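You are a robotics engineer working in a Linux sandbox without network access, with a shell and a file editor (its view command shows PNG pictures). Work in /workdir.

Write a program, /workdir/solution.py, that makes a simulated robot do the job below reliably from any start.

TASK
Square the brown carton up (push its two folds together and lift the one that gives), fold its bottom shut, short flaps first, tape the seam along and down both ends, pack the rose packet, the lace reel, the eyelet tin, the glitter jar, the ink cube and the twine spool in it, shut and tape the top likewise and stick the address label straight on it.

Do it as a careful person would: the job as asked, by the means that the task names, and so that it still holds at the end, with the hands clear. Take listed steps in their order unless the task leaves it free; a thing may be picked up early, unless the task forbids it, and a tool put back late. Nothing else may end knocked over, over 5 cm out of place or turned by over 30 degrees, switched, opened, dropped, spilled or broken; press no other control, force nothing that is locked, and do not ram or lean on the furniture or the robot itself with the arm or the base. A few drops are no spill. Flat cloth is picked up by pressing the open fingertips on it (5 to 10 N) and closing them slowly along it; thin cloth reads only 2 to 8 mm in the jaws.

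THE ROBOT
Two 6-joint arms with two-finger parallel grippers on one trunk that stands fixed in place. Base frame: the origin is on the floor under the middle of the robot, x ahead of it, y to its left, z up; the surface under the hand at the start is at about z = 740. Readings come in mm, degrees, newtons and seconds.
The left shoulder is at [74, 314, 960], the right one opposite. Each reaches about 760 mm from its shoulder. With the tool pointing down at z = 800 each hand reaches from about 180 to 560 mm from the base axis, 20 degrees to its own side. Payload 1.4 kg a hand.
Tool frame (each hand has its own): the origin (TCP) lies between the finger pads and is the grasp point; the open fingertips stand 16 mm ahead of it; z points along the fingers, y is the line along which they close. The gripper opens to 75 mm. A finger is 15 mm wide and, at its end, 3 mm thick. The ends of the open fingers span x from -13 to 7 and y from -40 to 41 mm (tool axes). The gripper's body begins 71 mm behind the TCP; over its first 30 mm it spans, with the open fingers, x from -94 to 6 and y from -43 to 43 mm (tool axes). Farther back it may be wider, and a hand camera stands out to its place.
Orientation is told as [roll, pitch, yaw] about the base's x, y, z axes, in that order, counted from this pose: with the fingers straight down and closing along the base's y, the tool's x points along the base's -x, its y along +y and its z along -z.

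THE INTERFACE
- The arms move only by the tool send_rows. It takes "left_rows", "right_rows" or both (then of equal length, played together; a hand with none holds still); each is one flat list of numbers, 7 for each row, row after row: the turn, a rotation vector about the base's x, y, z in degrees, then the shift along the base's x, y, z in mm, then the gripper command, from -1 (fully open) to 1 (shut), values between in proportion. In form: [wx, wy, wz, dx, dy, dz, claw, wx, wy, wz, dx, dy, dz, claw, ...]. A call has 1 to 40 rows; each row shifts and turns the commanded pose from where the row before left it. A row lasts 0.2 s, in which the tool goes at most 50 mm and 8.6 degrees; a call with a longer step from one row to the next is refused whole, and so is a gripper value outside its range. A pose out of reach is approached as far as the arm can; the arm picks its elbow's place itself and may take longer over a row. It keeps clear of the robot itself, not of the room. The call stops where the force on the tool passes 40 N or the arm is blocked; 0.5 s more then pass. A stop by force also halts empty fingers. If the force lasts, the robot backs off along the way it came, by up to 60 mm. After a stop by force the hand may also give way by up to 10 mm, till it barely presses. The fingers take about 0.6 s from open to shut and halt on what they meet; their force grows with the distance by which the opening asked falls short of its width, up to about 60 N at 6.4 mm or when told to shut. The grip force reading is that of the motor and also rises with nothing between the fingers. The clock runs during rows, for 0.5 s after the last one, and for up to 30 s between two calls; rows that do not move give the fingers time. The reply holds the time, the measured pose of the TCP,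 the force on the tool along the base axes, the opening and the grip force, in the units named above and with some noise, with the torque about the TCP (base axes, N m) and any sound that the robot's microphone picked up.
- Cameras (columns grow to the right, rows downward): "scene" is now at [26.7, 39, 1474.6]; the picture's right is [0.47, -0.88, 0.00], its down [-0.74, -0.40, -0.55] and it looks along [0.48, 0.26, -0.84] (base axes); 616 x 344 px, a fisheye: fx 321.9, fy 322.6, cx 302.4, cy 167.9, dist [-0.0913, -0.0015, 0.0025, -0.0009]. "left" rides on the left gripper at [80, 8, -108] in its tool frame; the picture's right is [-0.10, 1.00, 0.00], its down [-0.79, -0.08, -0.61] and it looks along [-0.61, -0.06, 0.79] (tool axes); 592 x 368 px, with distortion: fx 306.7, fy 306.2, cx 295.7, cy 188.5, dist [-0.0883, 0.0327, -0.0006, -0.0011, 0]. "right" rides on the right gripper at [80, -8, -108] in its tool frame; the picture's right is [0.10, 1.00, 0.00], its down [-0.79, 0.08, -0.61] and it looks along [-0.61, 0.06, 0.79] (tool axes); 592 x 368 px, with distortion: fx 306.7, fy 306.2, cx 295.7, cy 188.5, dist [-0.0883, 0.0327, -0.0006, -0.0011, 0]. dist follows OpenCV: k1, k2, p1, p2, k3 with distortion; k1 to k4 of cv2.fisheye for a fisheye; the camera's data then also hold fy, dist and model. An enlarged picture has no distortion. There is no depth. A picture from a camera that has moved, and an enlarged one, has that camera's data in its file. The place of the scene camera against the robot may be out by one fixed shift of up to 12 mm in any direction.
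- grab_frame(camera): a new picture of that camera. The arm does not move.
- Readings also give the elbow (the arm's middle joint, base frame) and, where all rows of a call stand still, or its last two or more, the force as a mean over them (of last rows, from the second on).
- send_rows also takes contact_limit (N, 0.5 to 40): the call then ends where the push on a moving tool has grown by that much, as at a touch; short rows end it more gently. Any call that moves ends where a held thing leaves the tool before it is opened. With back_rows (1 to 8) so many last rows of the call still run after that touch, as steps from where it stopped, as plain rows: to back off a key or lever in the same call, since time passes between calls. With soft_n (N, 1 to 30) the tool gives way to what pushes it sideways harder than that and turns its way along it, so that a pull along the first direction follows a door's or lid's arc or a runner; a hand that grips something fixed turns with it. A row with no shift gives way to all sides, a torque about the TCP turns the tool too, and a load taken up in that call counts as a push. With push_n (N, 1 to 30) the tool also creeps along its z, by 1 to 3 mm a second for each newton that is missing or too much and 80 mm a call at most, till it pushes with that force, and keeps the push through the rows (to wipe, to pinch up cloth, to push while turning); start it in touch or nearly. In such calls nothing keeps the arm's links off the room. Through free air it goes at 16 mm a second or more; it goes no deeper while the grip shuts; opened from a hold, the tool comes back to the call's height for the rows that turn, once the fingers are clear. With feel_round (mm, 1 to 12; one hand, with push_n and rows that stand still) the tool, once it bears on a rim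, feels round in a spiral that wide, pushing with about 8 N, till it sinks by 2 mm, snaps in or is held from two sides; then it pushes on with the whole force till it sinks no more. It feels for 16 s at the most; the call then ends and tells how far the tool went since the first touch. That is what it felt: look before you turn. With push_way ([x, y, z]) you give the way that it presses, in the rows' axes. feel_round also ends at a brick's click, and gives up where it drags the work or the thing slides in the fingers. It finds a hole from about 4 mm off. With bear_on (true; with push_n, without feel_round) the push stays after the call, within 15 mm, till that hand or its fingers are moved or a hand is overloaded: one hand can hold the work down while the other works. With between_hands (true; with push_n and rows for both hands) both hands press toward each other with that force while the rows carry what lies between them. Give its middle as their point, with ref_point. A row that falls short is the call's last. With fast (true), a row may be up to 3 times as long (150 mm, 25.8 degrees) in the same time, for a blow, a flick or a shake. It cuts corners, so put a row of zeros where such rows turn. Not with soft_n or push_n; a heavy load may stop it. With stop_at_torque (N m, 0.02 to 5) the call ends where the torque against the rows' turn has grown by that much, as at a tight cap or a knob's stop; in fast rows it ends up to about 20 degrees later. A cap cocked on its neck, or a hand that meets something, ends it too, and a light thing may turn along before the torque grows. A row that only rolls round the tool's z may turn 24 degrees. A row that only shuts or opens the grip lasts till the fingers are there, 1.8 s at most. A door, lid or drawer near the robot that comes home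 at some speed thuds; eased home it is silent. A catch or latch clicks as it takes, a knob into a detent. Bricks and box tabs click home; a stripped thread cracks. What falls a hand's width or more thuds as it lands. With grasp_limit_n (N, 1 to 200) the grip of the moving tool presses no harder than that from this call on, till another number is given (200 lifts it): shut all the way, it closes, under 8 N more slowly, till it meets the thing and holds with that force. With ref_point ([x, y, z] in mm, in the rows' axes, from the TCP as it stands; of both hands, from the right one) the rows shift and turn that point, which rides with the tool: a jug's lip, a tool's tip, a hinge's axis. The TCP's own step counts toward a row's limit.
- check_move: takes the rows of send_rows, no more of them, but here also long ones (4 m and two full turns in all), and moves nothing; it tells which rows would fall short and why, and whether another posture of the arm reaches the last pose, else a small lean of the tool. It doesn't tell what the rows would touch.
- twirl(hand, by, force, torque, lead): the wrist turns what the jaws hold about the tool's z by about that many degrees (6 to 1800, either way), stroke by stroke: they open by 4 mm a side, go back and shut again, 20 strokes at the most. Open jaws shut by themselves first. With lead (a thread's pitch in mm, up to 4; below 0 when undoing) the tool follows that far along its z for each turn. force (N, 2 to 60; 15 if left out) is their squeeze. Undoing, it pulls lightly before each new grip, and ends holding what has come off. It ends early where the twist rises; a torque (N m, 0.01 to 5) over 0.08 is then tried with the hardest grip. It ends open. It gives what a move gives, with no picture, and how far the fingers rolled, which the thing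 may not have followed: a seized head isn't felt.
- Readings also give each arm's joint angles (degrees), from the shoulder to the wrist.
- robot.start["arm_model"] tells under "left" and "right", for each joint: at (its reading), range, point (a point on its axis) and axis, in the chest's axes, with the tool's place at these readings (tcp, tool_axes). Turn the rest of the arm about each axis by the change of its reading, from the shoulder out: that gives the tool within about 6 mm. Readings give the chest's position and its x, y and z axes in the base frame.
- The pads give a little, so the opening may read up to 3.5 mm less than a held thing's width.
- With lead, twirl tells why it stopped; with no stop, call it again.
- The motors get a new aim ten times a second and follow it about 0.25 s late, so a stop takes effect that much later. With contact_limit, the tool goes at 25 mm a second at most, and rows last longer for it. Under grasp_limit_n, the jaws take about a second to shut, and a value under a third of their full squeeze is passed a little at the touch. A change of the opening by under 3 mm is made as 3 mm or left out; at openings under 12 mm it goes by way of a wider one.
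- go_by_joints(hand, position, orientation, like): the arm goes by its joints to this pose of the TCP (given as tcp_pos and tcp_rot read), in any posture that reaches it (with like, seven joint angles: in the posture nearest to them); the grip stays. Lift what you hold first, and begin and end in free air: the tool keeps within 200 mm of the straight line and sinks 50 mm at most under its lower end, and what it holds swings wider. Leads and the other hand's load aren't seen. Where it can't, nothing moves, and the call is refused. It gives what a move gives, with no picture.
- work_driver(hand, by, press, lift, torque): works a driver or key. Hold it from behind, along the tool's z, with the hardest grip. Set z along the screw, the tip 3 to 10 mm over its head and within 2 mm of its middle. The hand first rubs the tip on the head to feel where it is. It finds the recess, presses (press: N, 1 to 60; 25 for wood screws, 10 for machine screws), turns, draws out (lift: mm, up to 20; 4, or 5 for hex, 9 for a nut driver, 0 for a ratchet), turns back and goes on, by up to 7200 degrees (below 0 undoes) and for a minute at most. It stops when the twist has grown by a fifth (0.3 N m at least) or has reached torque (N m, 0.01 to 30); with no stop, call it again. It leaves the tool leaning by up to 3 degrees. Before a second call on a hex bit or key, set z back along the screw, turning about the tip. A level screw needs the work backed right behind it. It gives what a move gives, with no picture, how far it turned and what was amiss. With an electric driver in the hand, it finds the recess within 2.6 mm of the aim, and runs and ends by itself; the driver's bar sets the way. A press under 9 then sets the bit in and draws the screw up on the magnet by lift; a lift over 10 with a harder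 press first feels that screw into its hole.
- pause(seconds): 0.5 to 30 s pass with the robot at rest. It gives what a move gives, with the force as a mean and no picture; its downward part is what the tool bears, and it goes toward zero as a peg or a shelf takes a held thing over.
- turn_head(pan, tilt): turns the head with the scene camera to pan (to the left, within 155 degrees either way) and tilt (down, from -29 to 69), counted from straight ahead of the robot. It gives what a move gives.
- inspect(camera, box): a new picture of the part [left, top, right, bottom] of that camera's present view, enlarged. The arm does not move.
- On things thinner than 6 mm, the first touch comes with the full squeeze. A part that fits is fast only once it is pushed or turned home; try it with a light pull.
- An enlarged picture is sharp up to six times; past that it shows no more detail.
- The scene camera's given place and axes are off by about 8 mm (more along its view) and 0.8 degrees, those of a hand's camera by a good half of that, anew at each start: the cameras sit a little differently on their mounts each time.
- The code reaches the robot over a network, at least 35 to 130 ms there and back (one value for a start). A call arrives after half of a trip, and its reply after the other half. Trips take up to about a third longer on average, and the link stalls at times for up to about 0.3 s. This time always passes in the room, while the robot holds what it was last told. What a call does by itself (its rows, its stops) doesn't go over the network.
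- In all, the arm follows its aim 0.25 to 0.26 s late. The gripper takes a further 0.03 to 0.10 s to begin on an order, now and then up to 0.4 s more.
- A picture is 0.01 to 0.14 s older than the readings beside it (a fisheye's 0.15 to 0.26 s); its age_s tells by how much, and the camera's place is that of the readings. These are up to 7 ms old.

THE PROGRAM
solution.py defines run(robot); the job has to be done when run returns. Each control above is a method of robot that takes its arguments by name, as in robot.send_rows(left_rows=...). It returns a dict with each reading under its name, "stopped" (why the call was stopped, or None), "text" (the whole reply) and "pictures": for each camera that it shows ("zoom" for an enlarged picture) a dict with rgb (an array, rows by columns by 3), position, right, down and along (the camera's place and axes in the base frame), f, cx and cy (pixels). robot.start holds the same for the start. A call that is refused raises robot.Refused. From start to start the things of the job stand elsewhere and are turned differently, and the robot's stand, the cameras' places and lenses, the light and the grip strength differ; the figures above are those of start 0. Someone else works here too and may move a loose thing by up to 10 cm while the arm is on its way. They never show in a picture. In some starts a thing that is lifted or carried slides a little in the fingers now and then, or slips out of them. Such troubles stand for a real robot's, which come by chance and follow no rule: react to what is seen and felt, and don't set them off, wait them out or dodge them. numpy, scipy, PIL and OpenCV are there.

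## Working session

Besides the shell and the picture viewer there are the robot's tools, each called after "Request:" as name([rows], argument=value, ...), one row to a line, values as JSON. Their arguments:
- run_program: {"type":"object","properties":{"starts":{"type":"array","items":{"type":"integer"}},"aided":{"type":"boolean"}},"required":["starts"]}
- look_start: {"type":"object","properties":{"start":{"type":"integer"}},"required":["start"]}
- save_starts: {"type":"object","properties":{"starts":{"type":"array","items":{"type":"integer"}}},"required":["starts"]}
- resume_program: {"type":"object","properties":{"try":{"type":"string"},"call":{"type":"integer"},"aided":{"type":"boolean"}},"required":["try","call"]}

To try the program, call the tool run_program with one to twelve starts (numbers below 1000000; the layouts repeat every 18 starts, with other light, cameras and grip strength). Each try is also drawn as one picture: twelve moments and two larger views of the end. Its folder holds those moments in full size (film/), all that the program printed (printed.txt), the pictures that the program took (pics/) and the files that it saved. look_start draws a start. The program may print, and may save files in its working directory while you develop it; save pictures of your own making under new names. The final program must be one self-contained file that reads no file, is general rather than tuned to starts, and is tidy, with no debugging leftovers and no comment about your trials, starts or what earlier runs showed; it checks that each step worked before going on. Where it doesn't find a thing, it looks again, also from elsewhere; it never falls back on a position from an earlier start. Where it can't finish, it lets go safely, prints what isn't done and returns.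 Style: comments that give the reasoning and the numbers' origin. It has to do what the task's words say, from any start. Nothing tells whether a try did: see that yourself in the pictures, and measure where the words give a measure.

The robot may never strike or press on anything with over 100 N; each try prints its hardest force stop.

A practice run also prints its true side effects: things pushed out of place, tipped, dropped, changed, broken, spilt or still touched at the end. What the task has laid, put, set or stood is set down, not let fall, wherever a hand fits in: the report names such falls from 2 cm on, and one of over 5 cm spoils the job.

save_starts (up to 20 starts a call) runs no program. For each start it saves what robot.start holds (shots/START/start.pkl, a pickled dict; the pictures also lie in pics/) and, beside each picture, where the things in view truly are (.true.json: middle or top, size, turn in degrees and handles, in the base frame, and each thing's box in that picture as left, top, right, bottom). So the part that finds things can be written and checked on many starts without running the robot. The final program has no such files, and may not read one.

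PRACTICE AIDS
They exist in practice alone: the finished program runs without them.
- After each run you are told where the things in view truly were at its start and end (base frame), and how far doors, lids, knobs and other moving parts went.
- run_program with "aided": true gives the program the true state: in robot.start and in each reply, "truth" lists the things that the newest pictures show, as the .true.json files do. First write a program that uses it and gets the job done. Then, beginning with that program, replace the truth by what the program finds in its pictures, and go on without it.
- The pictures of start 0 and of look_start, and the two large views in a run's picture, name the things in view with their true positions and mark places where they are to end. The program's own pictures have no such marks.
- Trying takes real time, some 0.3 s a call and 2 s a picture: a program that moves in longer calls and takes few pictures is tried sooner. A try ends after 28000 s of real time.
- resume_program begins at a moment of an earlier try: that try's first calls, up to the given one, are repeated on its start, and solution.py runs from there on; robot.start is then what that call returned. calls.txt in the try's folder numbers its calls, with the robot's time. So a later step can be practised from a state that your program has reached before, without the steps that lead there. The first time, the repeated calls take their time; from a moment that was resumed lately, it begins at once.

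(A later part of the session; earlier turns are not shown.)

```bash
cd /workdir; cat src/07_things.py
```

```text
# --------------------------------------------------------------------------- loose things

# Colours as Cameras.hues gives them (the table is zero): the mean, and how far from it counts.
WHITE = vec((0.17, -0.12, 0.55), (0.12, 0.12, 0.28))
PALE = vec((0.19, -0.11, 0.20), (0.12, 0.11, 0.70))
TEAL = vec((-0.30, -0.09, -0.10), (0.20, 0.14, 0.80))
PINK = vec((0.55, -0.29, 0.08), (0.18, 0.14, 0.45))
GOLD = vec((0.45, 0.65, -0.25), (0.25, 0.33, 0.70))
PURPLE = vec((0.57, -0.80, -0.60), (0.33, 0.40, 1.00))
GLARING_PURPLE = vec((0.40, -0.62, -0.30), (0.30, 0.38, 1.00))
WOOD = vec((0.41, 0.25, 0.07), (0.14, 0.15, 0.40))
RED = vec((1.25, -0.08, -0.90), (0.42, 0.25, 0.90))
GLARING_RED = vec((1.05, -0.08, -0.70), (0.50, 0.21, 1.10))
BOARD_COLOUR = vec((0.42, 0.21, -0.50), (0.20, 0.19, 3.00))
BLACK = vec((0.20, -0.15, -1.50), (0.25, 0.20, 0.75))


class Patch:
    """A level disc (size: radius) or rectangle (size: half sides) of one colour on a thing."""

    def __init__(self, colour, height, size, centre=(0, 0), hole=None):
        self.colour, self.height, self.size, self.centre, self.hole = colour, height, size, centre, hole
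        self.radius = norm(vec(*centre)) + norm(np.atleast_1d(size))

    def pattern(self, cells, cell):
        """Weights that score 1 where the patch has its colour and a 4 mm rim round it has not."""
        def beyond(size):
            return norm(cells - self.centre) - size if np.isscalar(size) else (np.abs(cells - self.centre) - size).max(-1)

        outward = beyond(self.size)
        if self.hole is not None:
            outward = np.maximum(outward, -beyond(self.hole))
        inside = np.clip(0.5 - outward / cell, 0, 1)
        rim = np.clip(0.5 - (outward - 4) / cell, 0, 1) - inside
        inside *= 0.1 + np.exp(np.minimum(outward, 0) / 4)        # the edge tells most about the place
        return (inside / inside.sum() - rim / rim.sum()).astype(np.float32)


class Thing:
    """Something to be found and handled.

    It looks the same when turned by `symmetry` (0 if round).  A match has to score `least`,
    which is about two thirds of what it scores in plain view.  A hand's camera looks for the
    patches `close_up`, if there are any.
    """

    def __init__(self, name, size, symmetry, least, patches, close_up=None):
        self.name, self.size, self.symmetry = name, vec(*size), symmetry
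        self.least, self.patches, self.close_up = least, patches, close_up or patches
        self.hard_to_see = False
        self.least_room = 1           # that a grasp must leave; it grows when the hand has met something
        self.radius = norm(self.size[:2]) / 2 if symmetry else size[0] / 2
        self.height = size[2]
        self.place = None

    def outline(self, place):
        """Points round its foot."""
        square = vec(*[point for point in itertools.product((-1, 0, 1), (-1, 0, 1), [0]) if any(point)])
        return place(0, 0, TABLE + 10) + (square if self.symmetry else unit(square)) * self.size / 2 @ place.axes.T

    def blocks(self, place=None):
        """A box round it, or two crossed ones for a round thing."""
        place, half = place or self.place, self.size / 2
        if self.symmetry:
            return [Block(place(0, 0, TABLE + half[2]), place.axes, half)]
        return [Block(place(0, 0, TABLE + half[2]), turn(EZ, yaw), half * (0.95, 0.5, 1)) for yaw in (0, 60, 120)]


class Gun(Thing):
    """The tape gun on its side.  Its frame: the handle's middle, u toward the roller."""

    def blocks(self, place=None):
        place = place or self.place
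        parts = ((3, 0, 65, 13), (127, 28, 50, 50), (205, -16, 42, 32), (52, 38, 18, 28))
        return [Block(place(u, v, TABLE + 29), place.axes, (a, b, 29)) for u, v, a, b in parts]


def things_of_the_job():
    """Sizes and marks as measured in pictures."""
    return (
        Thing("rose packet", (85, 52, 34), 180, 0.45,
              [Patch(WHITE, 34, (37, 21)), Patch(TEAL, 34, (42.5, 26), hole=(37, 21))]),
        Thing("lace reel", (54, 54, 26), 0, 0.57, [Patch(WHITE, 26, 17.5), Patch(PINK, 26, 27, hole=17.5)]),
        Thing("eyelet tin", (52, 52, 26), 0, 0.6, [Patch(PALE, 26, 25.5)]),
        Thing("ink cube", (50, 50, 24), 90, 0.28, [Patch(PURPLE, 24, (25, 25)), Patch(PURPLE, 2, (25, 25))],
              [Patch(GLARING_PURPLE, 24, (25, 25)), Patch(GLARING_PURPLE, 2, (25, 25))]),
        Thing("glitter jar", (45, 45, 39), 0, 0.52, [Patch(WHITE, 40, 16), Patch(GOLD, 40, 22.5, hole=16)],
              [Patch(PALE, 40, 16), Patch(GOLD, 40, 22.5, hole=16)]),
        Thing("twine spool", (46, 46, 38), 0, 0.65, [Patch(WOOD, 38, 23)]),
        Gun("tape gun", (307, 125, 58), 360, 0.45,
            [Patch(RED, 57, 36, (127, 27.5)), Patch(BLACK, 55, 12.5, (233, -33)), Patch(RED, 42, (62, 12), (3, 0))],
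            [Patch(GLARING_RED, 57, 36, (127, 27.5)), Patch(GLARING_RED, 42, (62, 12), (3, 0))]),
        Thing("address label", (114, 76, 75), 180, 0.55, [Patch(WHITE, 75, (57, 38))]))


class Terrain:
    """Where the table ends and where it holds things that are none of the job's."""

    XS, YS, CELL = np.arange(120, 880, 4), np.arange(-860, 620, 4), 4
    HEIGHT = TABLE + 62               # of the stapler, the tallest of those near the work

    def __init__(self, eyes, survey, known):
        points = grid(self.XS, self.YS, [TABLE])[:, :, 0]
        bare = eyes.is_table(survey, eyes.plan_view(survey, self.XS, self.YS)).astype(np.uint8)
        table = np.zeros_like(bare)
        cv2.fillConvexPoly(table, cv2.convexHull(cv2.findNonZero(cv2.morphologyEx(bare, cv2.MORPH_OPEN, np.ones((7, 7))))), 1)
        for block in known:
            grown = Block(block.centre, block.axes, block.half + 8)
            bare |= np.isfinite(grown.entry(survey.position, points - survey.position))
        others = cv2.morphologyEx((1 - bare) & (table | (points[..., 0] > 620)), cv2.MORPH_OPEN, np.ones((4, 4)))
        self.to_edge, self.to_others = (self.CELL * (cv2.distanceTransform(free, cv2.DIST_L2, 5) - 0.5)
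                                        for free in (table, 1 - others))
        self.near_edge = float(points[:, np.abs(self.YS + 50) < 200][table[:, np.abs(self.YS + 50) < 200] > 0, 0].min())

    def read(self, distances, points):
        return sample(distances, (points[..., 1::-1] - (self.YS[0], self.XS[0])) / self.CELL)

    def distance(self, points):
        return np.hypot(np.maximum(self.read(self.to_others, points), 0), np.maximum(points[..., 2] - self.HEIGHT, 0))


class Eyes(Cameras):
    """Finds things in pictures."""

    def likeness(self, view, rgb, colour):
        spread = colour[1] * ((1.25, 1.25, 2.2) if view.arm else 1)         # a hand shades what it looks at
        return 1 / (1 + (((self.hues(view, rgb) - colour[0]) / spread)**2).sum(-1)**3).astype(np.float32)

    def match(self, view, thing, centre, reach, cell, yaws, base=TABLE, taken=()):
        """Lays each patch's plane out flat and slides the patch over it: best score and place."""
        patches = thing.close_up if view.arm else thing.patches
        span = int(max(patch.radius for patch in patches) / cell) + int(6 / cell)
        ticks = [np.arange(-n - span, n + span + 1) * cell for n in (np.ones(2) * reach / cell).astype(int)]
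        xs, ys = centre[0] + ticks[0], centre[1] + ticks[1]
        cells = grid(*[np.arange(-span, span + 1) * cell] * 2)
        letters = np.ones((1 + 2 * int(1.6 / cell),) * 2)         # closing wipes out the print
        maps = [cv2.morphologyEx(self.likeness(view, self.plan_view(view, xs, ys, base + patch.height), patch.colour),
                                 cv2.MORPH_CLOSE, letters) for patch in patches]
        spots = grid(xs[span:-span], ys[span:-span], [TABLE])[:, :, 0]
        free = np.ones(spots.shape[:2], bool)
        for block in taken:
            free &= block.distance(spots) > 10
        best = (-1, None)
        for yaw in yaws:
            own = cells @ Place(ZERO, yaw).axes[:2, :2]
            scores = free * np.mean([cv2.matchTemplate(image, patch.pattern(own, cell), cv2.TM_CCORR)
                                     for image, patch in zip(maps, patches)], 0)
            if scores.max() > best[0]:
                best = scores.max(), Place(spots[np.unravel_index(scores.argmax(), free.shape)], yaw)
        return best

    def find(self, view, thing, centre, reach, yaws=None, base=TABLE, taken=()):
        """A thing's place within `reach` of a point, coarsely and then finely; None if not there."""
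        size = max(patch.radius for patch in thing.patches)
        step = 200 / size if thing.symmetry else 0                # degrees that move its rim 3.5 mm
        low, high = yaws or (0, thing.symmetry)
        place = self.match(view, thing, centre, reach, 2, np.arange(low, high + 0.1, step or 1), base, taken)[1]
        for reach, cell, part in ((5, 1, 0.33), (2, 0.5, 0.1)):
            turns = np.unique(place.yaw + step * part * np.arange(-3, 4))
            score, place = self.match(view, thing, place.centre, reach, cell, turns, base)
        self.score = score
        return place if score > thing.least * (0.8 if view.arm else 1) else None

    def contour(self, view, carton):
        """The carton's outline in a view: plate numbers, points in the plates' frames, and for each
        the way along the edge and the way out.  Only points that nothing hides or backs are kept."""
        plates, rows = carton.plates(), []
        for number, plate in enumerate(plates):
            eye = (view.position - plate.centre) @ plate.axes
            for along, out, side, face in itertools.product((0, 1), (0, 1), (-1, 1), (-1, 1)):
                if along != out and (eye[out] * side > plate.half[out]) != (eye[2] * face > plate.half[2]):
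                    count = int(plate.half[along] / 4)
                    points = np.zeros((count, 3)) + plate.half * (side * np.eye(3)[out] + face * EZ)
                    points[:, along] = np.linspace(4 - plate.half[along], plate.half[along] - 4, count)
                    rows += [np.r_[number, point, np.eye(3)[along], side * np.eye(3)[out] + face * EZ] for point in points]
        rows = np.array(rows)
        points, tangents, normals = on_plates(plates, rows)
        pixels, across = across_edges(view, points, tangents, 0.3 * normals)
        rays = view.rays(pixels + 2 * across)
        clear = np.isinf([plate.entry(view.position, view.rays(pixels + k * across)) for plate in plates for k in (2, 7)]).all(0)
        for arm in self.rig.arms:
            centres, radii = arm.balls(arm.joints)
            clear &= (norm(np.cross(rays[:, None], centres - view.position)) > radii + 6).all(1)
        return rows[clear & view.shows(points, 8)]

    def fit_carton(self, view, carton, loose, reach, most_twist):
        """Shifts, turns and bends the carton's model onto its outline; also tells what share of that fits."""
        board = cv2.GaussianBlur(self.likeness(view, cv2.GaussianBlur(view.rgb, (0, 0), 0.8), BOARD_COLOUR), (0, 0), 0.8)

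        def outline(model, rows):
            points, tangents, normals = on_plates(model.plates(), rows)
            return across_edges(view, points, tangents, 0.3 * normals)

        rows = self.contour(view, carton)
        points, across = on_plates(carton.plates(), rows)[0], outline(carton, rows)[1]
        shifts = grid(*[np.arange(-reach, reach + 1, 5)] * 2, [0]).reshape(-1, 1, 3)
        best = (-1, None)
        for twist in np.linspace(-most_twist, most_twist, max(11, most_twist // 3 + 1)):
            pixels = view.pixels(carton.place.centre + (points - carton.place.centre) @ turn(EZ, twist).T + shifts)
            scores = (sample(board, pixels - 7 * across) * (1 - sample(board, pixels + 7 * across))).sum(1)
            if scores.max() > best[0]:
                best = scores.max(), carton.but(place=carton.place.moved((*shifts[scores.argmax(), 0, :2], twist)))
        carton, values = best[1], np.zeros(8)
        spreads = vec(15, 15, 5, *[15 if name in loose else 1 for name in ("corner", "short", "short", "long", "long")])
        for pixel_reach in (25, 16, 9, 5, 3):
            rows = self.contour(view, carton.varied(values))
            pixels, across = outline(carton.varied(values), rows)
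            steps = np.arange(-pixel_reach - 2, pixel_reach + 2.1, 0.5)
            offsets, heights = steepest(-np.gradient(profiles(board, pixels, across, steps), 0.5, axis=1), steps, pixel_reach)
            good = (heights > 0.12) & (np.abs(offsets) < pixel_reach)
            if good.sum() < 20:
                return 0, None
            found = (pixels + offsets[:, None] * across)[good]
            values = fit(lambda v: ((view.pixels(on_plates(carton.varied(v).plates(), rows[good])[0]) - found) * across[good]).sum(1),
                         values, spreads, pixel_reach / 2.5, rounds=2)
        self.score, self.seen = good.mean(), (view, pixels, good)
        return good.mean(), carton.varied(values)

    def survey(self, low=(170, -820), high=(830, 570)):
        """Enlarged scene pictures of a part of the table, joined as if seen straight down."""
        counts = np.ceil(np.subtract(high, low) / 380).astype(int)
        xs, ys = (np.linspace(a, b, n + 1) for a, b, n in zip(low, high, counts))
        return self.stitch([self.take(around=grid(xs[i:i + 2] + (-15, 15), ys[j:j + 2] + (-15, 15), [TABLE]).reshape(-1, 3))
                            for i in range(counts[0]) for j in range(counts[1])], low, high)

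    def stitch(self, tiles, low, high, cell=0.7):
        xs, ys = np.arange(low[0], high[0] + 90, cell), np.arange(low[1] - 60, high[1] + 60, cell)
        rgb = 0
        for view in [self.corrected(self.latest["scene"])] + tiles:
            plan = self.plan_view(view, xs, ys)
            rgb = np.where(plan.any(-1, keepdims=True), plan, rgb)
        x, y, z = view.position
        joined = View(dict(rgb=rgb, position=view.position, right=EY, down=EX, along=-EZ, f=(z - TABLE) / cell,
                           cx=(y - ys[0]) / cell, cy=(x - xs[0]) / cell))
        joined.camera, joined.arm = "scene", None
        return joined
```

```bash
cd /workdir; cat src/08_setup.py src/09_handling.py
```

```text
# ---------------------------------------------------------------------------- getting ready

class Setup:
    """What the robot knows of the table, and how it comes to know it."""

    def __init__(self, robot):
        self.rig = Rig(robot)
        self.eyes = Eyes(self.rig)
        self.left, self.right = self.rig.arms
        *self.items, self.gun, self.label = things_of_the_job()
        self.carton = None

    def attempt(self, step, *args, tries=3):
        """Does a step; if it fails, gets the hands clear and tries again."""
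        for left in reversed(range(tries)):
            try:
                return step(*args)
            except (Trouble, self.rig.robot.Refused, ValueError) as trouble:       # the last from a fit to an empty picture
                print(f"At {self.rig.reply['clock']:.0f} s: {trouble}.")
                self.withdraw()
                if not left:
                    raise

    def withdraw(self):
        """Lets go of any flap, backs both hands off, puts back what they carry, and parks them."""
        rig = self.rig
        for arm in rig.arms[::-1]:                              # the left hand tends to be the one that holds
            if arm.put_back and arm.width < 15:                 # it has fallen out
                arm.release()
            if 1.5 < arm.width < 6:
                rig.grip(arm, 35)
            rig.back_off(arm)
        for arm in rig.arms * 2:                                # one may have to wait for the other
            with contextlib.suppress(Trouble):
                if arm.put_back:
                    arm.put_back()
                rig.park(arm)

    def note(self, thing, place):
        """Remembers where a thing lies, or with None that it has left the table."""
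        thing.place = place
        self.rig.obstacles[thing.name] = thing.blocks() if place else []

    def note_carton(self, carton):
        self.carton = carton
        self.rig.obstacles["carton"] = carton.plates()

    def calibrate(self):
        """Both hands look at the flat carton from many postures; that shows their errors."""
        rig, eyes = self.rig, self.eyes
        rig.park()
        rig.read(rig.robot.turn_head(**HEAD))
        eyes.latest.clear()
        rig.obstacles["back"] = [Block(vec(900, 0, 900), np.eye(3), (340, 900, 300))]
        place = eyes.find_flat_carton()
        halves = [[place(u + a, b, TABLE) for a in (-135, 135) for b in (-165, 165)] for u in (-15, 185)]
        views = [eyes.take(around=half) for half in halves]
        outline, normals = flat_outline()
        beside = place.centre + ((outline + 25 * normals) * (1, 1, 0) + TABLE * EZ) @ place.axes.T
        for arm in rig.arms:
            for joints in eyes.viewpoints(arm, place, 15):
                try:
                    rig.travel(arm, Aim(*arm.chain(joints)[:2]), FULL_OPEN)
                except Trouble:
                    continue                                    # one view less does no harm
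                views.append(eyes.take(arm))
            rig.park(arm)
            eyes.learn_table([view for view in views if view.arm is arm], beside)
        if place.off(eyes.find_flat_carton())[0] > 8:
            raise Trouble("the carton was moved while the cameras looked at it")
        self.views = views
        self.note_carton(Carton(eyes.calibrate(views, place), lying=True, corner=2))
        for arm in rig.arms:
            rig.forget_aim(arm, told=arm.told)

    def survey(self):
        """Finds everything on the table."""
        rig, eyes = self.rig, self.eyes
        rig.park()
        view = self.view = eyes.survey()
        known = self.carton.plates()
        searches = [(self.gun, vec(390, -500, 0), (220, 260), (-45, 55)), (self.label, vec(650, -280, 0), (190, 240), None)]
        for thing, centre, reach, yaws in searches + [(item, vec(470, 70, 0), (290, 420), None) for item in self.items]:
            self.note(thing, eyes.find(view, thing, centre, reach, yaws, taken=known))
            if thing.place is None:
                raise Trouble(f"the {thing.name} is not to be seen")
            if thing is not self.label:
                known += thing.blocks()
        rig.terrain = Terrain(eyes, view, known)
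        # The instruction card leans back from 485 mm behind the table's near edge.
        rig.obstacles["back"] = [Block(vec(rig.terrain.near_edge + 700, 0, 880), np.eye(3), (200, 900, 140))]
        feeder = self.feeder()
        rig.obstacles["feeder"] = [Block(feeder(25, 0, TABLE + 36), feeder.axes, (61, 63, 36))]

    def feeder(self):
        """The label's place, with u pointing into its feeder."""
        return Place(self.label.place.centre, wrap(self.label.place.yaw, 180))


# ------------------------------------------------------------------- handling small things

GENTLE = 10                           # N: holds any of the six things and dents none
HOVER = 75                            # mm back from a grasp, where the hand's camera sees the thing


class Grasp:
    """How a hand holds a thing: it leans by `pitch` toward `yaw`, counted from the thing's own."""

    def __init__(self, arm, thing, yaw, pitch):
        self.arm, self.thing, self.yaw, self.pitch = arm, thing, yaw, pitch
        self.opening = min(thing.size[1] + 20, FULL_OPEN)

    def at(self, place, base=TABLE):
        """The aim with the thing standing at a place.  A high hold leaves room to its neighbours."""
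        axes = leaning(heading(place.yaw + self.yaw), self.pitch)
        pads = place(0, 0, base + self.thing.height - 8)
        return Aim(pads + axes @ vec(3, 0, 9), axes)


class Handling(Setup):
    """Picks things up, sets them down and drags them."""

    def fits(self, arm, aims, opening, ignore=()):
        """Room that a hand has at some aims close to the table, to limits and to other things."""
        room = arm.room(*aims)
        if room > 0:
            joints = [arm.solve(aim.tip, aim.axes)[0] for aim in aims]
            room = min(room, self.rig.gap(arm, joints, opening, TABLE - 8, ignore).min() + 3)
        return room

    def ease(self, grasp, place):
        aim = grasp.at(place)
        aims = aim, aim.back(HOVER), aim.shifted(50 * EZ)
        return self.fits(grasp.arm, aims, grasp.opening, [grasp.thing.name])

    def grasps(self, arm, thing, place, steepest_lean=45):
        """The best grasp for each lean that has one, the most upright and roomy first."""
        outward = yaw_of(place.centre - arm.points[0]) - place.yaw
        yaws = np.arange(0, 360, thing.symmetry) if thing.symmetry else outward + np.arange(-90, 91, 15)
        rated = []
        for pitch in range(-10, steepest_lean + 1, 5):
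            options = [Grasp(arm, thing, yaw, pitch) for yaw in yaws]
            room, grasp = max(((min(self.ease(g, place), 12) - abs(wrap(g.yaw - outward)) / 90, g)
                               for g in options), key=lambda pair: pair[0])
            if room > thing.least_room:
                rated.append((room - abs(pitch) / 2, grasp))
        return [grasp for _, grasp in sorted(rated, key=lambda pair: -pair[0])]

    def look_for(self, thing, *arms):
        """Parks the arms (or those given) and finds a thing anew, near its old place and then anywhere."""
        self.rig.park(*arms)
        others = [block for name, blocks in self.rig.obstacles.items() if name not in (thing.name, "feeder", "back")
                  for block in blocks]
        near = [block.centre + vec(x, y, 0) for block in thing.blocks() for x in (-165, 165) for y in (-165, 165)]
        yaws = (thing.place.yaw - 20, thing.place.yaw + 20) if thing is self.gun else None
        place = (self.eyes.find(self.eyes.take(around=near), thing, thing.place.centre, 130, yaws, taken=others)
                 or self.eyes.find(self.eyes.survey(), thing, vec(470, -100, 0), (290, 600), taken=others))
        if place is None:
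            raise Trouble(f"the {thing.name} is not to be seen")
        self.note(thing, place)

    def still_there(self, arm, thing):
        """Checks a thing's place with the hand's camera; False if it has been moved far."""
        old = thing.place
        yaws = (old.yaw - 12, old.yaw + 12) if thing.symmetry else None
        place = self.eyes.find(self.eyes.take(arm), thing, old.centre, 12, yaws)
        if place:
            self.note(thing, place if thing.symmetry else Place(place.centre, old.yaw))
        elif not thing.hard_to_see:
            # If the scene camera finds it unmoved, glare or shade is at fault, and that place will do.
            self.look_for(thing, arm)
            thing.hard_to_see = old.off(thing.place)[0] < 6
            return False
        thing.hard_to_see = False
        return True

    def pick(self, grasp):
        """Lifts a thing.  False, with the hand empty and clear, if the plan has to be made anew."""
        rig, arm, thing = self.rig, grasp.arm, grasp.thing
        rig.travel(arm, grasp.at(thing.place).back(HOVER), grasp.opening)
        if not self.still_there(arm, thing):
            return False
        aim = grasp.at(thing.place)
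        rig.move(arm, aim.back(45))
        rig.settle(arm, within=1.5)
        if rig.move(arm, aim, may_stop=True, contact_limit=18):
            rig.grip(arm, 0, GENTLE)
            if self.holds(grasp) and rig.shift(arm, 50 * EZ, rest=1, may_stop=True) and self.holds(grasp):
                middle = (thing.place(0, 0, TABLE + thing.height / 2) - aim.tip) @ aim.axes
                arm.take(vec((*middle, thing.radius)), functools.partial(self.put, grasp, thing.place))
                self.rig.obstacles[thing.name] = []
                return True
        else:
            thing.least_room = min(self.ease(grasp, thing.place) + 2, 9)
        self.let_go(grasp)
        self.look_for(thing, arm)
        return False

    def holds(self, grasp):
        return -7 < grasp.arm.width - grasp.thing.size[1] < 3

    def check_hold(self, grasp):
        if grasp.arm.width < 15:
            raise Trouble(f"the {grasp.thing.name} slipped out of the fingers")

    def let_go(self, grasp):
        arm = grasp.arm
        self.rig.grip(arm, grasp.opening)
        arm.release()
        self.rig.move(arm, arm.aim.back(HOVER - 15) if arm.aim.tip[2] < TABLE + 40 else arm.aim)

    def put(self, grasp, place):
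        """Carries a held thing to a place on the table and sets it down."""
        rig, arm, aim = self.rig, grasp.arm, grasp.at(place)
        rig.travel(arm, aim.shifted(50 * EZ))
        self.check_hold(grasp)
        rig.move(arm, aim.shifted(8 * EZ))
        rig.move(arm, aim.shifted(-EZ), step=3)
        self.let_go(grasp)
        self.note(grasp.thing, place)

    def pressing(self, place, spot, yaw, pitch):
        """The aim for both fingertips to lie on a spot (u, v, z) of a thing at a place."""
        axes = leaning(heading(place.yaw + yaw), pitch)
        return Aim(place(*spot) - 7 * axes[:, 0], axes)

    def plan_drag(self, arm, start, end, spots):
        """The spot, yaw and lean with which a hand best drags the carton; None if there are none."""
        outward = np.mean([yaw_of(place.centre - arm.points[0]) - place.yaw for place in (start, end)])
        best = (-np.inf, None)
        # Upright, the hand is too stiff to keep a pressure; past 40 degrees its pads are off the board.
        for hold in itertools.product(spots, outward + vec(0, -20, 20, -40, 40), (40, 30, 20)):
            aims = [self.pressing(place, *hold) for place in (start, end)]
            aims += [aims[0].toward(aims[1], 0.5)] + [aim.back(60) for aim in aims]
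            room = self.fits(arm, aims, FULL_OPEN, ["carton"])
            if room > 1 and min(room, 12) + hold[2] / 8 > best[0]:
                best = min(room, 12) + hold[2] / 8, hold
        return best[1]

    def drag(self, arm, start, end, hold, force):
        """Presses on a thing with both fingertips and slides it; they grip better than the table."""
        rig = self.rig
        first, last = (self.pressing(place, *hold) for place in (start, end))
        rig.move(arm, first.shifted(8 * EZ))
        rig.settle(arm, within=1.5)
        height = rig.bear(arm, first, -force * EZ)[2] * EZ
        pull = 0.4 * force * unit(last.tip - first.tip + 1e-6)
        rig.move(arm, *[aim.shifted(height).pushing(pull - force * EZ) for aim in (first, last)], step=8, rest=1)
        rig.push_home(arm, force)
        rig.lift_off(arm, 20 * EZ - 45 * last.axes[:, 2])

    def room_at(self, thing, points, radius):
        """Gaps that a disc at each of some points on the table leaves to everything else."""
        terrain = self.rig.terrain
        room = np.minimum(terrain.distance(points), terrain.read(terrain.to_edge, points) + 15)
        for name, blocks in self.rig.obstacles.items():
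            for block in blocks if name != thing.name else ():
                room = np.minimum(room, block.distance(points))
        return room - radius

    def plan_move(self, thing, keep_out):
        """A grasp, and a free place outside some blocks where the left hand can take it again."""
        def rooms(points, radius):
            return self.room_at(thing, points, radius), np.min([block.distance(points) for block in keep_out], 0) - radius

        spots = grid(np.arange(225, 680, 8), np.arange(0, 580, 8), [TABLE + 10]).reshape(-1, 3)
        room, outside = rooms(spots, thing.size[1] / 2)
        stretch = np.maximum(norm(at_height(self.left.points[0], TABLE) - spots) - 450, 0)
        # Just enough room for fingers is best: that leaves the most for the things to come.
        spare = room - 30 - (thing.radius - thing.size[1] / 2) / 2
        cost = (np.maximum(-2 * spare, 0.1 * spare) + stretch / 5 + norm(spots - thing.place.centre) / 60
                + np.maximum(45 - outside, 0) / 4)
        usable = (room > 14) & (outside > 3)
        spots = spots[usable][np.argsort(cost[usable])]
        for arm in self.rig.arms:
            near = spots[norm(spots - at_height(arm.points[0], TABLE)) < 620]
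            for grasp in self.grasps(arm, thing, thing.place):
                for spot, swing in itertools.product(near[:360:3], (0, -30, 30, -60, 60)):
                    place = Place(spot, yaw_of(spot - arm.points[0]) - grasp.yaw + swing)
                    if (np.min(rooms(thing.outline(place), 0), 1) > (10, 3)).all() and self.ease(grasp, place) > 4:
                        return grasp, place
        return None

    def plan_turn(self, thing):
        """Far off, a hand can only take an oblong thing end on.  A push on its near side, close to one
        end, swings it about the other: the arm, the aims of that push and the place that it leads to."""
        start, (length, width, _) = thing.place, thing.size / 2
        for arm in sorted(self.rig.arms, key=lambda arm: norm(start.centre - arm.points[0])):
            outward = unit(at_height(start.centre - arm.points[0], 0))
            near = -np.sign(outward @ start.v)
            for swing, end, lean in itertools.product((35, 50, 20), np.sign(outward @ start.u) * vec(1, -1), (40, 30, 48)):
                pivot = start(-end * length, 0, 0)
                places = [Place(pivot + turn(EZ, angle) @ (start.centre - pivot), start.yaw + angle)
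                          for angle in -end * near * swing * vec(0, 0, 0.5, 1)]
                aims = [Aim(place(end * (length - 12), near * (width + gap), TABLE + 20), leaning(outward, lean))
                        for place, gap in zip(places, (14, 5, 5, 5))]
                aims = [aims[0].back(HOVER), *aims, aims[-1].back(HOVER)]
                if (self.room_at(thing, np.concatenate([thing.outline(place) for place in places[2:]]), 0).min() > 0
                        and self.fits(arm, aims, 0, [thing.name]) > 1 and self.grasps(arm, thing, places[-1])):
                    return arm, aims, places[-1]
        return None

    def move_aside(self, thing, keep_out):
        """Takes a thing to the left, out of some blocks.  False if there is no way to do it now."""
        rig = self.rig
        for _ in range(5):
            if move := self.plan_move(thing, keep_out):
                rig.park(*[arm for arm in rig.arms if arm is not move[0].arm])
                if self.pick(move[0]):
                    self.put(*move)
                    return True
            elif thing.symmetry and not any(self.grasps(arm, thing, thing.place) for arm in rig.arms) and (push := self.plan_turn(thing)):
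                arm, aims, place = push
                rig.park(*[other for other in rig.arms if other is not arm])
                rig.travel(arm, aims[0], FULL_OPEN)
                if self.still_there(arm, thing):
                    rig.grip(arm, 0)
                    rig.move(arm, *aims[1:], step=6)
                    self.note(thing, place)
                    self.look_for(thing)
            else:
                break
        return False
```

```bash
cd /workdir; cat src/10_flat.py; cat src/15_job.py
```

```text
# ---------------------------------------------------------------- making room, squaring up

WORK_X = 395.0                        # nearer, the base plate is in the tape gun's way


class Squaring(Handling):
    """Brings the flat carton to where both hands work well, and squares it up there."""

    def choose_places(self):
        """As near and as far right as may be, for the things to be packed lie on the left."""
        for y in range(-30, 101, 10):
            # The left hand needs 25 mm of table in front of the carton, and room from the base
            # plate; the balls that stand for the hand reach some 20 mm too far that way.
            for x in np.arange(max(390, self.rig.terrain.near_edge + 162), 480, 3):
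                place = Place(vec(x, y, 0), -90)
                if self.left.room(self.pin(place, -14, TABLE).pushing(-5 * EZ)) > -12:
                    break
            fold = np.array([self.fold(place, angle) + v * place.v for angle in (0, 15, 30) for v in range(-140, 141, 20)])
            aims = [self.under_fold(place, 0, -25, 36), self.under_fold(place, 16, 20, 52)]
            if (min(block.distance(fold).min() for block in self.gun.blocks() + self.label.blocks()) > 15
                    and self.rig.terrain.distance(fold).min() > 5
                    and self.fits(self.right, aims, FULL_OPEN, ["carton"] + [item.name for item in self.items]) > 4):
                break
        self.flat_place = place
        self.work = vec(WORK_X, np.clip(y - 40, -45, 20), 0)

    def flat_footprint(self, place):
        return Block(place(WIDTH / 2, 0, TABLE), place.axes, ((LENGTH + WIDTH) / 2 + 12, FLAP + 62, 50))

    def keep_out(self):
        """Where the flat carton will slide, the left hand will stop it, and the carton will stand."""
        start, end = self.carton.place, self.flat_place
        way = [Place(start.centre + share * (end.centre - start.centre), start.yaw + share * (end.yaw - start.yaw))
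               for share in np.linspace(0, 1, 5)]
        return [*map(self.flat_footprint, way), Block(end(-150, 30, TABLE), end.axes, (65, 65, 50)),
                Block(at_height(self.work, TABLE) - 400 * EY, np.eye(3), (400, 565, 50))]

    def in_the_way(self, blocks):
        return sorted((item for item in self.items
                       if min(block.distance(item.outline(item.place)).min() for block in blocks) < -4),
                      key=lambda item: item.place.centre[1])

    def make_room(self):
        """Moves the things that are in the way; the far ones may have to wait for the carton's move."""
        self.choose_places()
        for _ in range(2):
            for item in self.in_the_way(self.keep_out()):
                self.move_aside(item, self.keep_out())
        left_over = self.in_the_way(self.keep_out()[1:5])
        if left_over:
            raise Trouble(f"the {left_over[0].name} cannot be got out of the carton's way")
        self.slide_flat_carton()
        for item in self.in_the_way(self.keep_out()):
            if not self.move_aside(item, self.keep_out()):
                raise Trouble(f"the {item.name} cannot be got out of the way")

    def see_flat_carton(self):
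        """Locates the flat carton with the scene camera."""
        eyes = self.eyes
        self.rig.park()
        place = eyes.find_flat_carton()
        view = eyes.take(around=[place(u, v, TABLE) for u in (-150, 320) for v in (-165, 165)])
        values = np.zeros(3)
        for reach in (25, 10, 4):
            edges = eyes.flat_edges(view, place.moved(values), reach)
            if len(edges[0]) < 40:
                raise Trouble("the flat carton's edges do not show")
            values = fit(lambda v: outline_misses(view, place.moved(v), edges), values, vec(30, 30, 6), reach / 3)
        self.note_carton(self.carton.but(place=place.moved(values)))
        return self.carton.place

    def slide_flat_carton(self):
        arm, goal = self.right, self.flat_place
        spots = [(WIDTH / 2 + 25, v, TABLE + 13) for v in (-70, 0)]
        for _ in range(6):
            place = self.see_flat_carton()
            beyond, aside, _ = place.centre - goal.centre
            if -5 < beyond < 14 and abs(aside) < 10 and place.off(goal)[1] < 4:
                return
            hold = self.plan_drag(arm, place, goal, spots)
            if hold is None:
                break
            self.rig.travel(arm, self.pressing(place, *hold).back(70), FULL_OPEN)
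            self.drag(arm, place, goal, hold, 8)
        raise Trouble("the flat carton could not be slid into place")

    def fold(self, place, angle):
        """The middle of the right fold, with the tube opened by an angle."""
        return place(LENGTH / 2 + (WIDTH + 2) * cos(angle), 0, TABLE + BOARD + WIDTH * sin(angle))

    def at_other_fold(self, aim, place, angle, force):
        """An aim that pushes the right fold at the left one; any higher would only tip the tube."""
        fold = self.fold(place, angle)
        return aim.pushing(force * unit(place(-LENGTH / 2, 0, TABLE) - fold), fold - 15 * place.v)

    def under_fold(self, place, angle, depth, lean, force=0):
        """The right hand's lower finger, reaching `depth` past the right fold as that rises by `angle`."""
        axes = leaning(-place.u, lean, -place.v)
        point = self.fold(place, angle) - 15 * place.v + axes @ vec(0, -3, depth)
        point[2] = max(point[2], TABLE + 3)
        return self.at_other_fold(finger_aim(point, axes, -1), place, angle, force)

    def back_lean(self, angle):
        """The fold sticks to a finger's back as long as that faces the left fold to within 15 degrees."""
        return np.interp(angle, (8, 22, 48, 76, 101, 135), (24, 18, 9, 0, -9, -22))

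    def behind_fold(self, place, angle, force=0, depth=19):
        """The shut right hand with the right fold on a finger's back, `depth` from the tip.

        The back slopes by 20 degrees, up to a ledge 77 mm from the tip.
        """
        axes = leaning(-place.u, self.back_lean(angle), -place.v)
        tip = self.fold(place, angle) - 25 * place.v + axes @ vec(0, -min(2 + 0.37 * depth, 25), depth)
        return self.at_other_fold(Aim(tip, axes), place, angle, force)

    def at_left_fold(self, place, u, lean, z=TABLE + 6):
        return Aim(place(u, -10, z), leaning(place.u, lean, -place.v))

    def pin(self, place, depth, z):
        """The left hand's lower finger, `depth` in from the near edge of the left short flap."""
        return finger_aim(place(35, depth - SHORT_WALL / 2 - FLAP, z + 1), leaning(place.v, 36, -place.u), -1)

    def pin_lower_layer(self):
        """Sets a left fingertip on the lower long flap, which sticks out 3.5 mm from the short one above."""
        rig, arm, place = self.rig, self.left, self.carton.place
        rig.travel(arm, self.pin(place, -14, TABLE + 75), FULL_OPEN)
        rig.move(arm, self.pin(place, -14, TABLE + 5), step=15)
        table = TABLE + rig.bear(arm, self.pin(place, -14, TABLE), -5 * EZ)[2]
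        for further in (0, 4, 8):
            # The tip goes into the gap between the layers, till it nudges the carton, and then down.
            rig.move(arm, arm.aim.slack(), self.pin(place, further - 9, table + 5.5), step=3)
            rig.settle(arm)
            rig.move(arm, self.pin(place, further + 5, table + 5.5), self.pin(place, further + 7, table + BOARD), step=2)
            if rig.bear(arm, arm.aim.shifted(1.5 * place.v), -14 * EZ)[2] > -1.7:
                return
        rig.lift_off(arm, 70 * EZ)
        raise Trouble("the finger does not get on the carton's lower layer")

    def prime(self):
        """Pushing the folds together only jams a tube that lies dead flat, so the right fold is
        first lifted a little while the lower layer is pinned.  The creases keep a third of that."""
        rig, left, right = self.rig, self.left, self.right
        place = self.carton.place
        beside = self.under_fold(place, 0, 0, 36).shifted(10 * place.u)
        rig.travel(right, beside.shifted(70 * EZ), FULL_OPEN)
        rig.move(right, beside.shifted(3 * EZ), step=15)
        beside = beside.shifted(rig.bear(right, beside.shifted(-2 * EZ), -4 * EZ)[2] * EZ)
        rig.move(right, beside.shifted(2 * EZ), step=3)
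        self.pin_lower_layer()
        self.mark("pinned")
        rig.move(right, beside.shifted(-6 * place.u))
        rig.settle(right)
        lifting = [self.under_fold(place, *at).pushing(2 * (EZ - place.u)) for at in ((6, 14, 36), (14, 20, 40), (16, 22, 52))]
        rig.move(right, beside.shifted(-19 * place.u), *lifting, step=4)
        rig.wait(3)
        self.mark("primed")
        rig.follow({left: [left.aim.slack().shifted(shift) for shift in (4 * EZ, 14 * EZ - 10 * place.v)],
                    right: [right.aim.slack()]}, step=3)
        rig.shift(left, 70 * EZ - 6 * place.v, step=25)
        self.note_carton(self.carton.but(corner=15))

    def stop_left_fold(self):
        """The left hand's shut fingers stand on the table against the left fold."""
        rig, arm, place = self.rig, self.left, self.carton.place
        rig.travel(arm, self.at_left_fold(place, -138, 25, TABLE + 100), 0)
        rig.move(arm, self.at_left_fold(place, -138, 25, TABLE + 5), step=12)
        rig.settle(arm)
        rig.move(arm, self.at_left_fold(place, -124, 25, TABLE + 5).pushing(place.u), step=4)
        rig.bear(arm, self.at_left_fold(place, -124, 25, TABLE + 1), -10 * EZ)
        self.mark("stop")

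    def squeeze(self, aim):
        """Takes the right hand to an aim while the left one braces; tells how far short it stays."""
        stop, u = self.left.aim, self.carton.place.u
        braced = stop.slack().pushing(0.7 * norm(aim.force) * u - 10 * EZ)
        self.rig.follow({self.right: [aim], self.left: [braced]}, step=5, rest=1)
        self.mark("push")
        return self.right.lag @ u

    def push_ajar(self):
        """The first push is the hardest, and the fold would slide up a bare finger.  So it is taken
        into the corner between finger and palm.  Still flat, the tube stops the hand 15 mm short."""
        rig, place = self.rig, self.carton.place
        scoop = [self.under_fold(place, *at) for at in ((4, 8, 36), (12, 20, 42), (22, 45, 55), (32, 60, 54))]
        rig.move(self.right, *scoop[2:], step=6)
        if all(self.squeeze(self.under_fold(place, 37, 84, 51, force)) > 3 for force in (5, 10, 16, 24)):
            raise Trouble("the carton does not open")
        # The jaws take no wider angle.  Held there for a while, the tube comes to rest at 8 degrees.
        rig.wait(8)
        self.squeeze(scoop[3])
        rig.move(self.right, *scoop[2::-1], scoop[0].shifted(25 * place.u + 5 * EZ), step=5)
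        self.right.jaws = 0
        rig.move(self.right, self.behind_fold(place, 8).shifted(25 * place.u + 20 * EZ), step=6)
        self.note_carton(self.carton.but(corner=8))

    def push_square(self):
        """The shut right hand carries the right fold up its arc.  Returns the place as that hand felt it."""
        felt, corner = self.carton.place, self.carton.corner
        self.rig.move(self.right, self.behind_fold(felt, corner).shifted(12 * felt.u), step=6)
        for _ in range(2):
            felt = Place(felt(self.squeeze(self.behind_fold(felt, corner, 5)), 0, 0), felt.yaw)
        for angle in (14, 22, 34, 48, 62, 76):
            # A hand that meets nothing swings 20 mm past its aim.
            if angle > corner and self.squeeze(self.behind_fold(felt, angle, 7)) < -15 and corner < 15:
                raise Trouble("the carton's fold slipped off the finger")
        return felt

    def over_bend(self, felt):
        """Let go at 90 degrees, the tube falls back to 30.  Bent to its limit of 135, it keeps 90."""
        rig, left, right, start = self.rig, self.left, self.right, self.carton.place
        slide = max((self.flat_place(83, 0, 0) - start.centre) @ start.u, 0)

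        def slid(place, angle):
            return Place(place(slide * max(cos(angle) / cos(119), 0), 0, 0), place.yaw)

        def pressing(angle, force):
            place = slid(felt, 119)
            aim = self.behind_fold(place, angle, force / 5, depth=74 + 18 * sin(self.back_lean(angle)))
            return aim.pushing(-force * EZ, self.fold(place, angle))

        # The left hand slides the lower wall along, while the right one holds the upper wall back.
        for angle, lean in ((84, 30), (92, 37), (101, 45), (110, 52), (119, 58)):
            sliding = self.at_left_fold(slid(start, angle), -124 + 12 * cos(angle), lean, TABLE + 12)
            rig.follow({right: [self.behind_fold(slid(felt, angle), angle, 5, depth=(angle - 40) / 2)],
                        left: [sliding.pushing(4 * start.u)]}, step=6)
        self.mark("bent")
        # The ledge comes down on the upper wall; from then on the table's grip holds the lower one.
        rig.move(right, self.behind_fold(slid(felt, 119), 119, 5, depth=62), pressing(123, 8), step=5)
        place = slid(start, 119)
        rig.move(left, left.aim.slack().shifted(-30 * place.u + 4 * EZ), step=6)
        rig.move(left, self.at_left_fold(place, -236, 58, TABLE + 70), self.at_left_fold(place, -336, 30, TABLE + 180), step=25)
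        self.mark("alone")
        rig.move(right, pressing(129, 9), pressing(135, 10), step=5)
        rig.wait(12)
        self.mark("held")
        rig.move(right, *[pressing(angle, 0) for angle in (130, 118, 106)], pressing(100, 0).shifted(12 * EZ), step=6)
        rig.shift(right, 35 * EZ + 25 * place.u, step=6)
        self.mark("freed")
        rig.move(right, Aim(right.aim.tip + 90 * EZ + 40 * place.u, leaning(place.v, 20)), step=25)
        self.note_carton(self.carton.but(place=place, corner=93))

    def square_up(self):
        """Opens the lying tube to a right angle, from flat or from wherever a failed go has left it."""
        if self.carton.corner < 7:
            self.slide_flat_carton()
            self.prime()
            self.stop_left_fold()
            self.push_ajar()
        else:
            self.stop_left_fold()
            place = self.carton.place
            self.rig.travel(self.right, self.behind_fold(place, self.carton.corner).shifted(25 * place.u + 40 * EZ), 0)
        self.over_bend(self.push_square())
        corner = self.see_carton(["corner"]).corner
        if not 82 < corner < 102:
            raise Trouble(f"the carton's corner rests at {corner:.0f} degrees")

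    def see_carton(self, loose=(), guesses=None, park=True):
        """Locates the carton with the scene camera, near its last place and then farther off.

        `loose` names the angles that are in doubt; after a mishap it may look like any of `guesses`.
        """
        guesses = guesses or [self.carton]
        if park:
            self.rig.park()
        corners = np.array([plate.centre + plate.axes @ (plate.half * (a, b, 0)) for guess in guesses
                            for plate in guess.plates() for a in (-1, 1) for b in (-1, 1)])
        for reach, twist in ((25, 10), (115, 30), (170, 90)):
            margin = (reach + 15 + twist / 2) * (EX + EY)
            view = self.eyes.take(around=np.r_[corners + margin, corners - margin])
            share, carton = max((self.eyes.fit_carton(view, guess, loose, reach, twist) for guess in guesses),
                                key=lambda pair: pair[0])
            if share > (0.6 if reach > 25 else 0.75):           # of its outline that shows where it should
                self.note_carton(carton)
                moved = min(guess.place.off(carton.place)[0] for guess in guesses)
                return self.see_carton(loose, park=False) if reach > 25 and moved > 10 else carton
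        raise Trouble("the carton does not look as it should")

    def mark(self, word):
        pass


# -------------------------------------------------------------------------------- the job

class Job(Labelling):
    """Puts the steps in order.  Each begins with a look, so it can be tried again."""

    def shut_and_tape(self, centre, lift):
        for deepest in (158, 163, 166):
            self.attempt(self.bring, 90, self.carton.place.centre, lift)
            self.attempt(self.fold_shorts, deepest)
            self.attempt(self.bring, 180, centre, lift)
            if self.attempt(self.tape_shut, centre):
                return
        raise Trouble("the long flaps jam on the short ones")

    def steps(self):
        attempt = self.attempt
        return [("finding the things", lambda: (attempt(self.calibrate), attempt(self.survey))),
                ("making room", lambda: attempt(self.make_room)),
                ("squaring the carton up", lambda: attempt(self.erect, tries=4)),
                ("shutting and taping the bottom", lambda: self.shut_and_tape(self.work, 16)),
                ("turning the carton over", lambda: attempt(self.turn_over)),
                *[(f"packing the {name}", functools.partial(attempt, self.pack, item))
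                  for name in PLACES for item in self.items if item.name == name],
                # Filled, it is slid, not lifted; farther left, the gun gets down its lower near end.
                ("shutting and taping the top", lambda: self.shut_and_tape(vec(WORK_X + 12, 28, 0), 2)),
                ("putting the tape gun back", lambda: attempt(self.return_gun)),
                ("sticking the label on", lambda: attempt(self.stick_label))]


def run(robot):
    job = Job(robot)
    steps = job.steps()
    try:
        while steps:
            steps[0][1]()
            steps.pop(0)
        job.rig.park()
        print("The carton is packed, taped and labelled.")
    except (Trouble, robot.Refused, ValueError) as trouble:
        print(f"Giving up: {trouble}.  Not done: {', '.join(name for name, _ in steps)}.")
```

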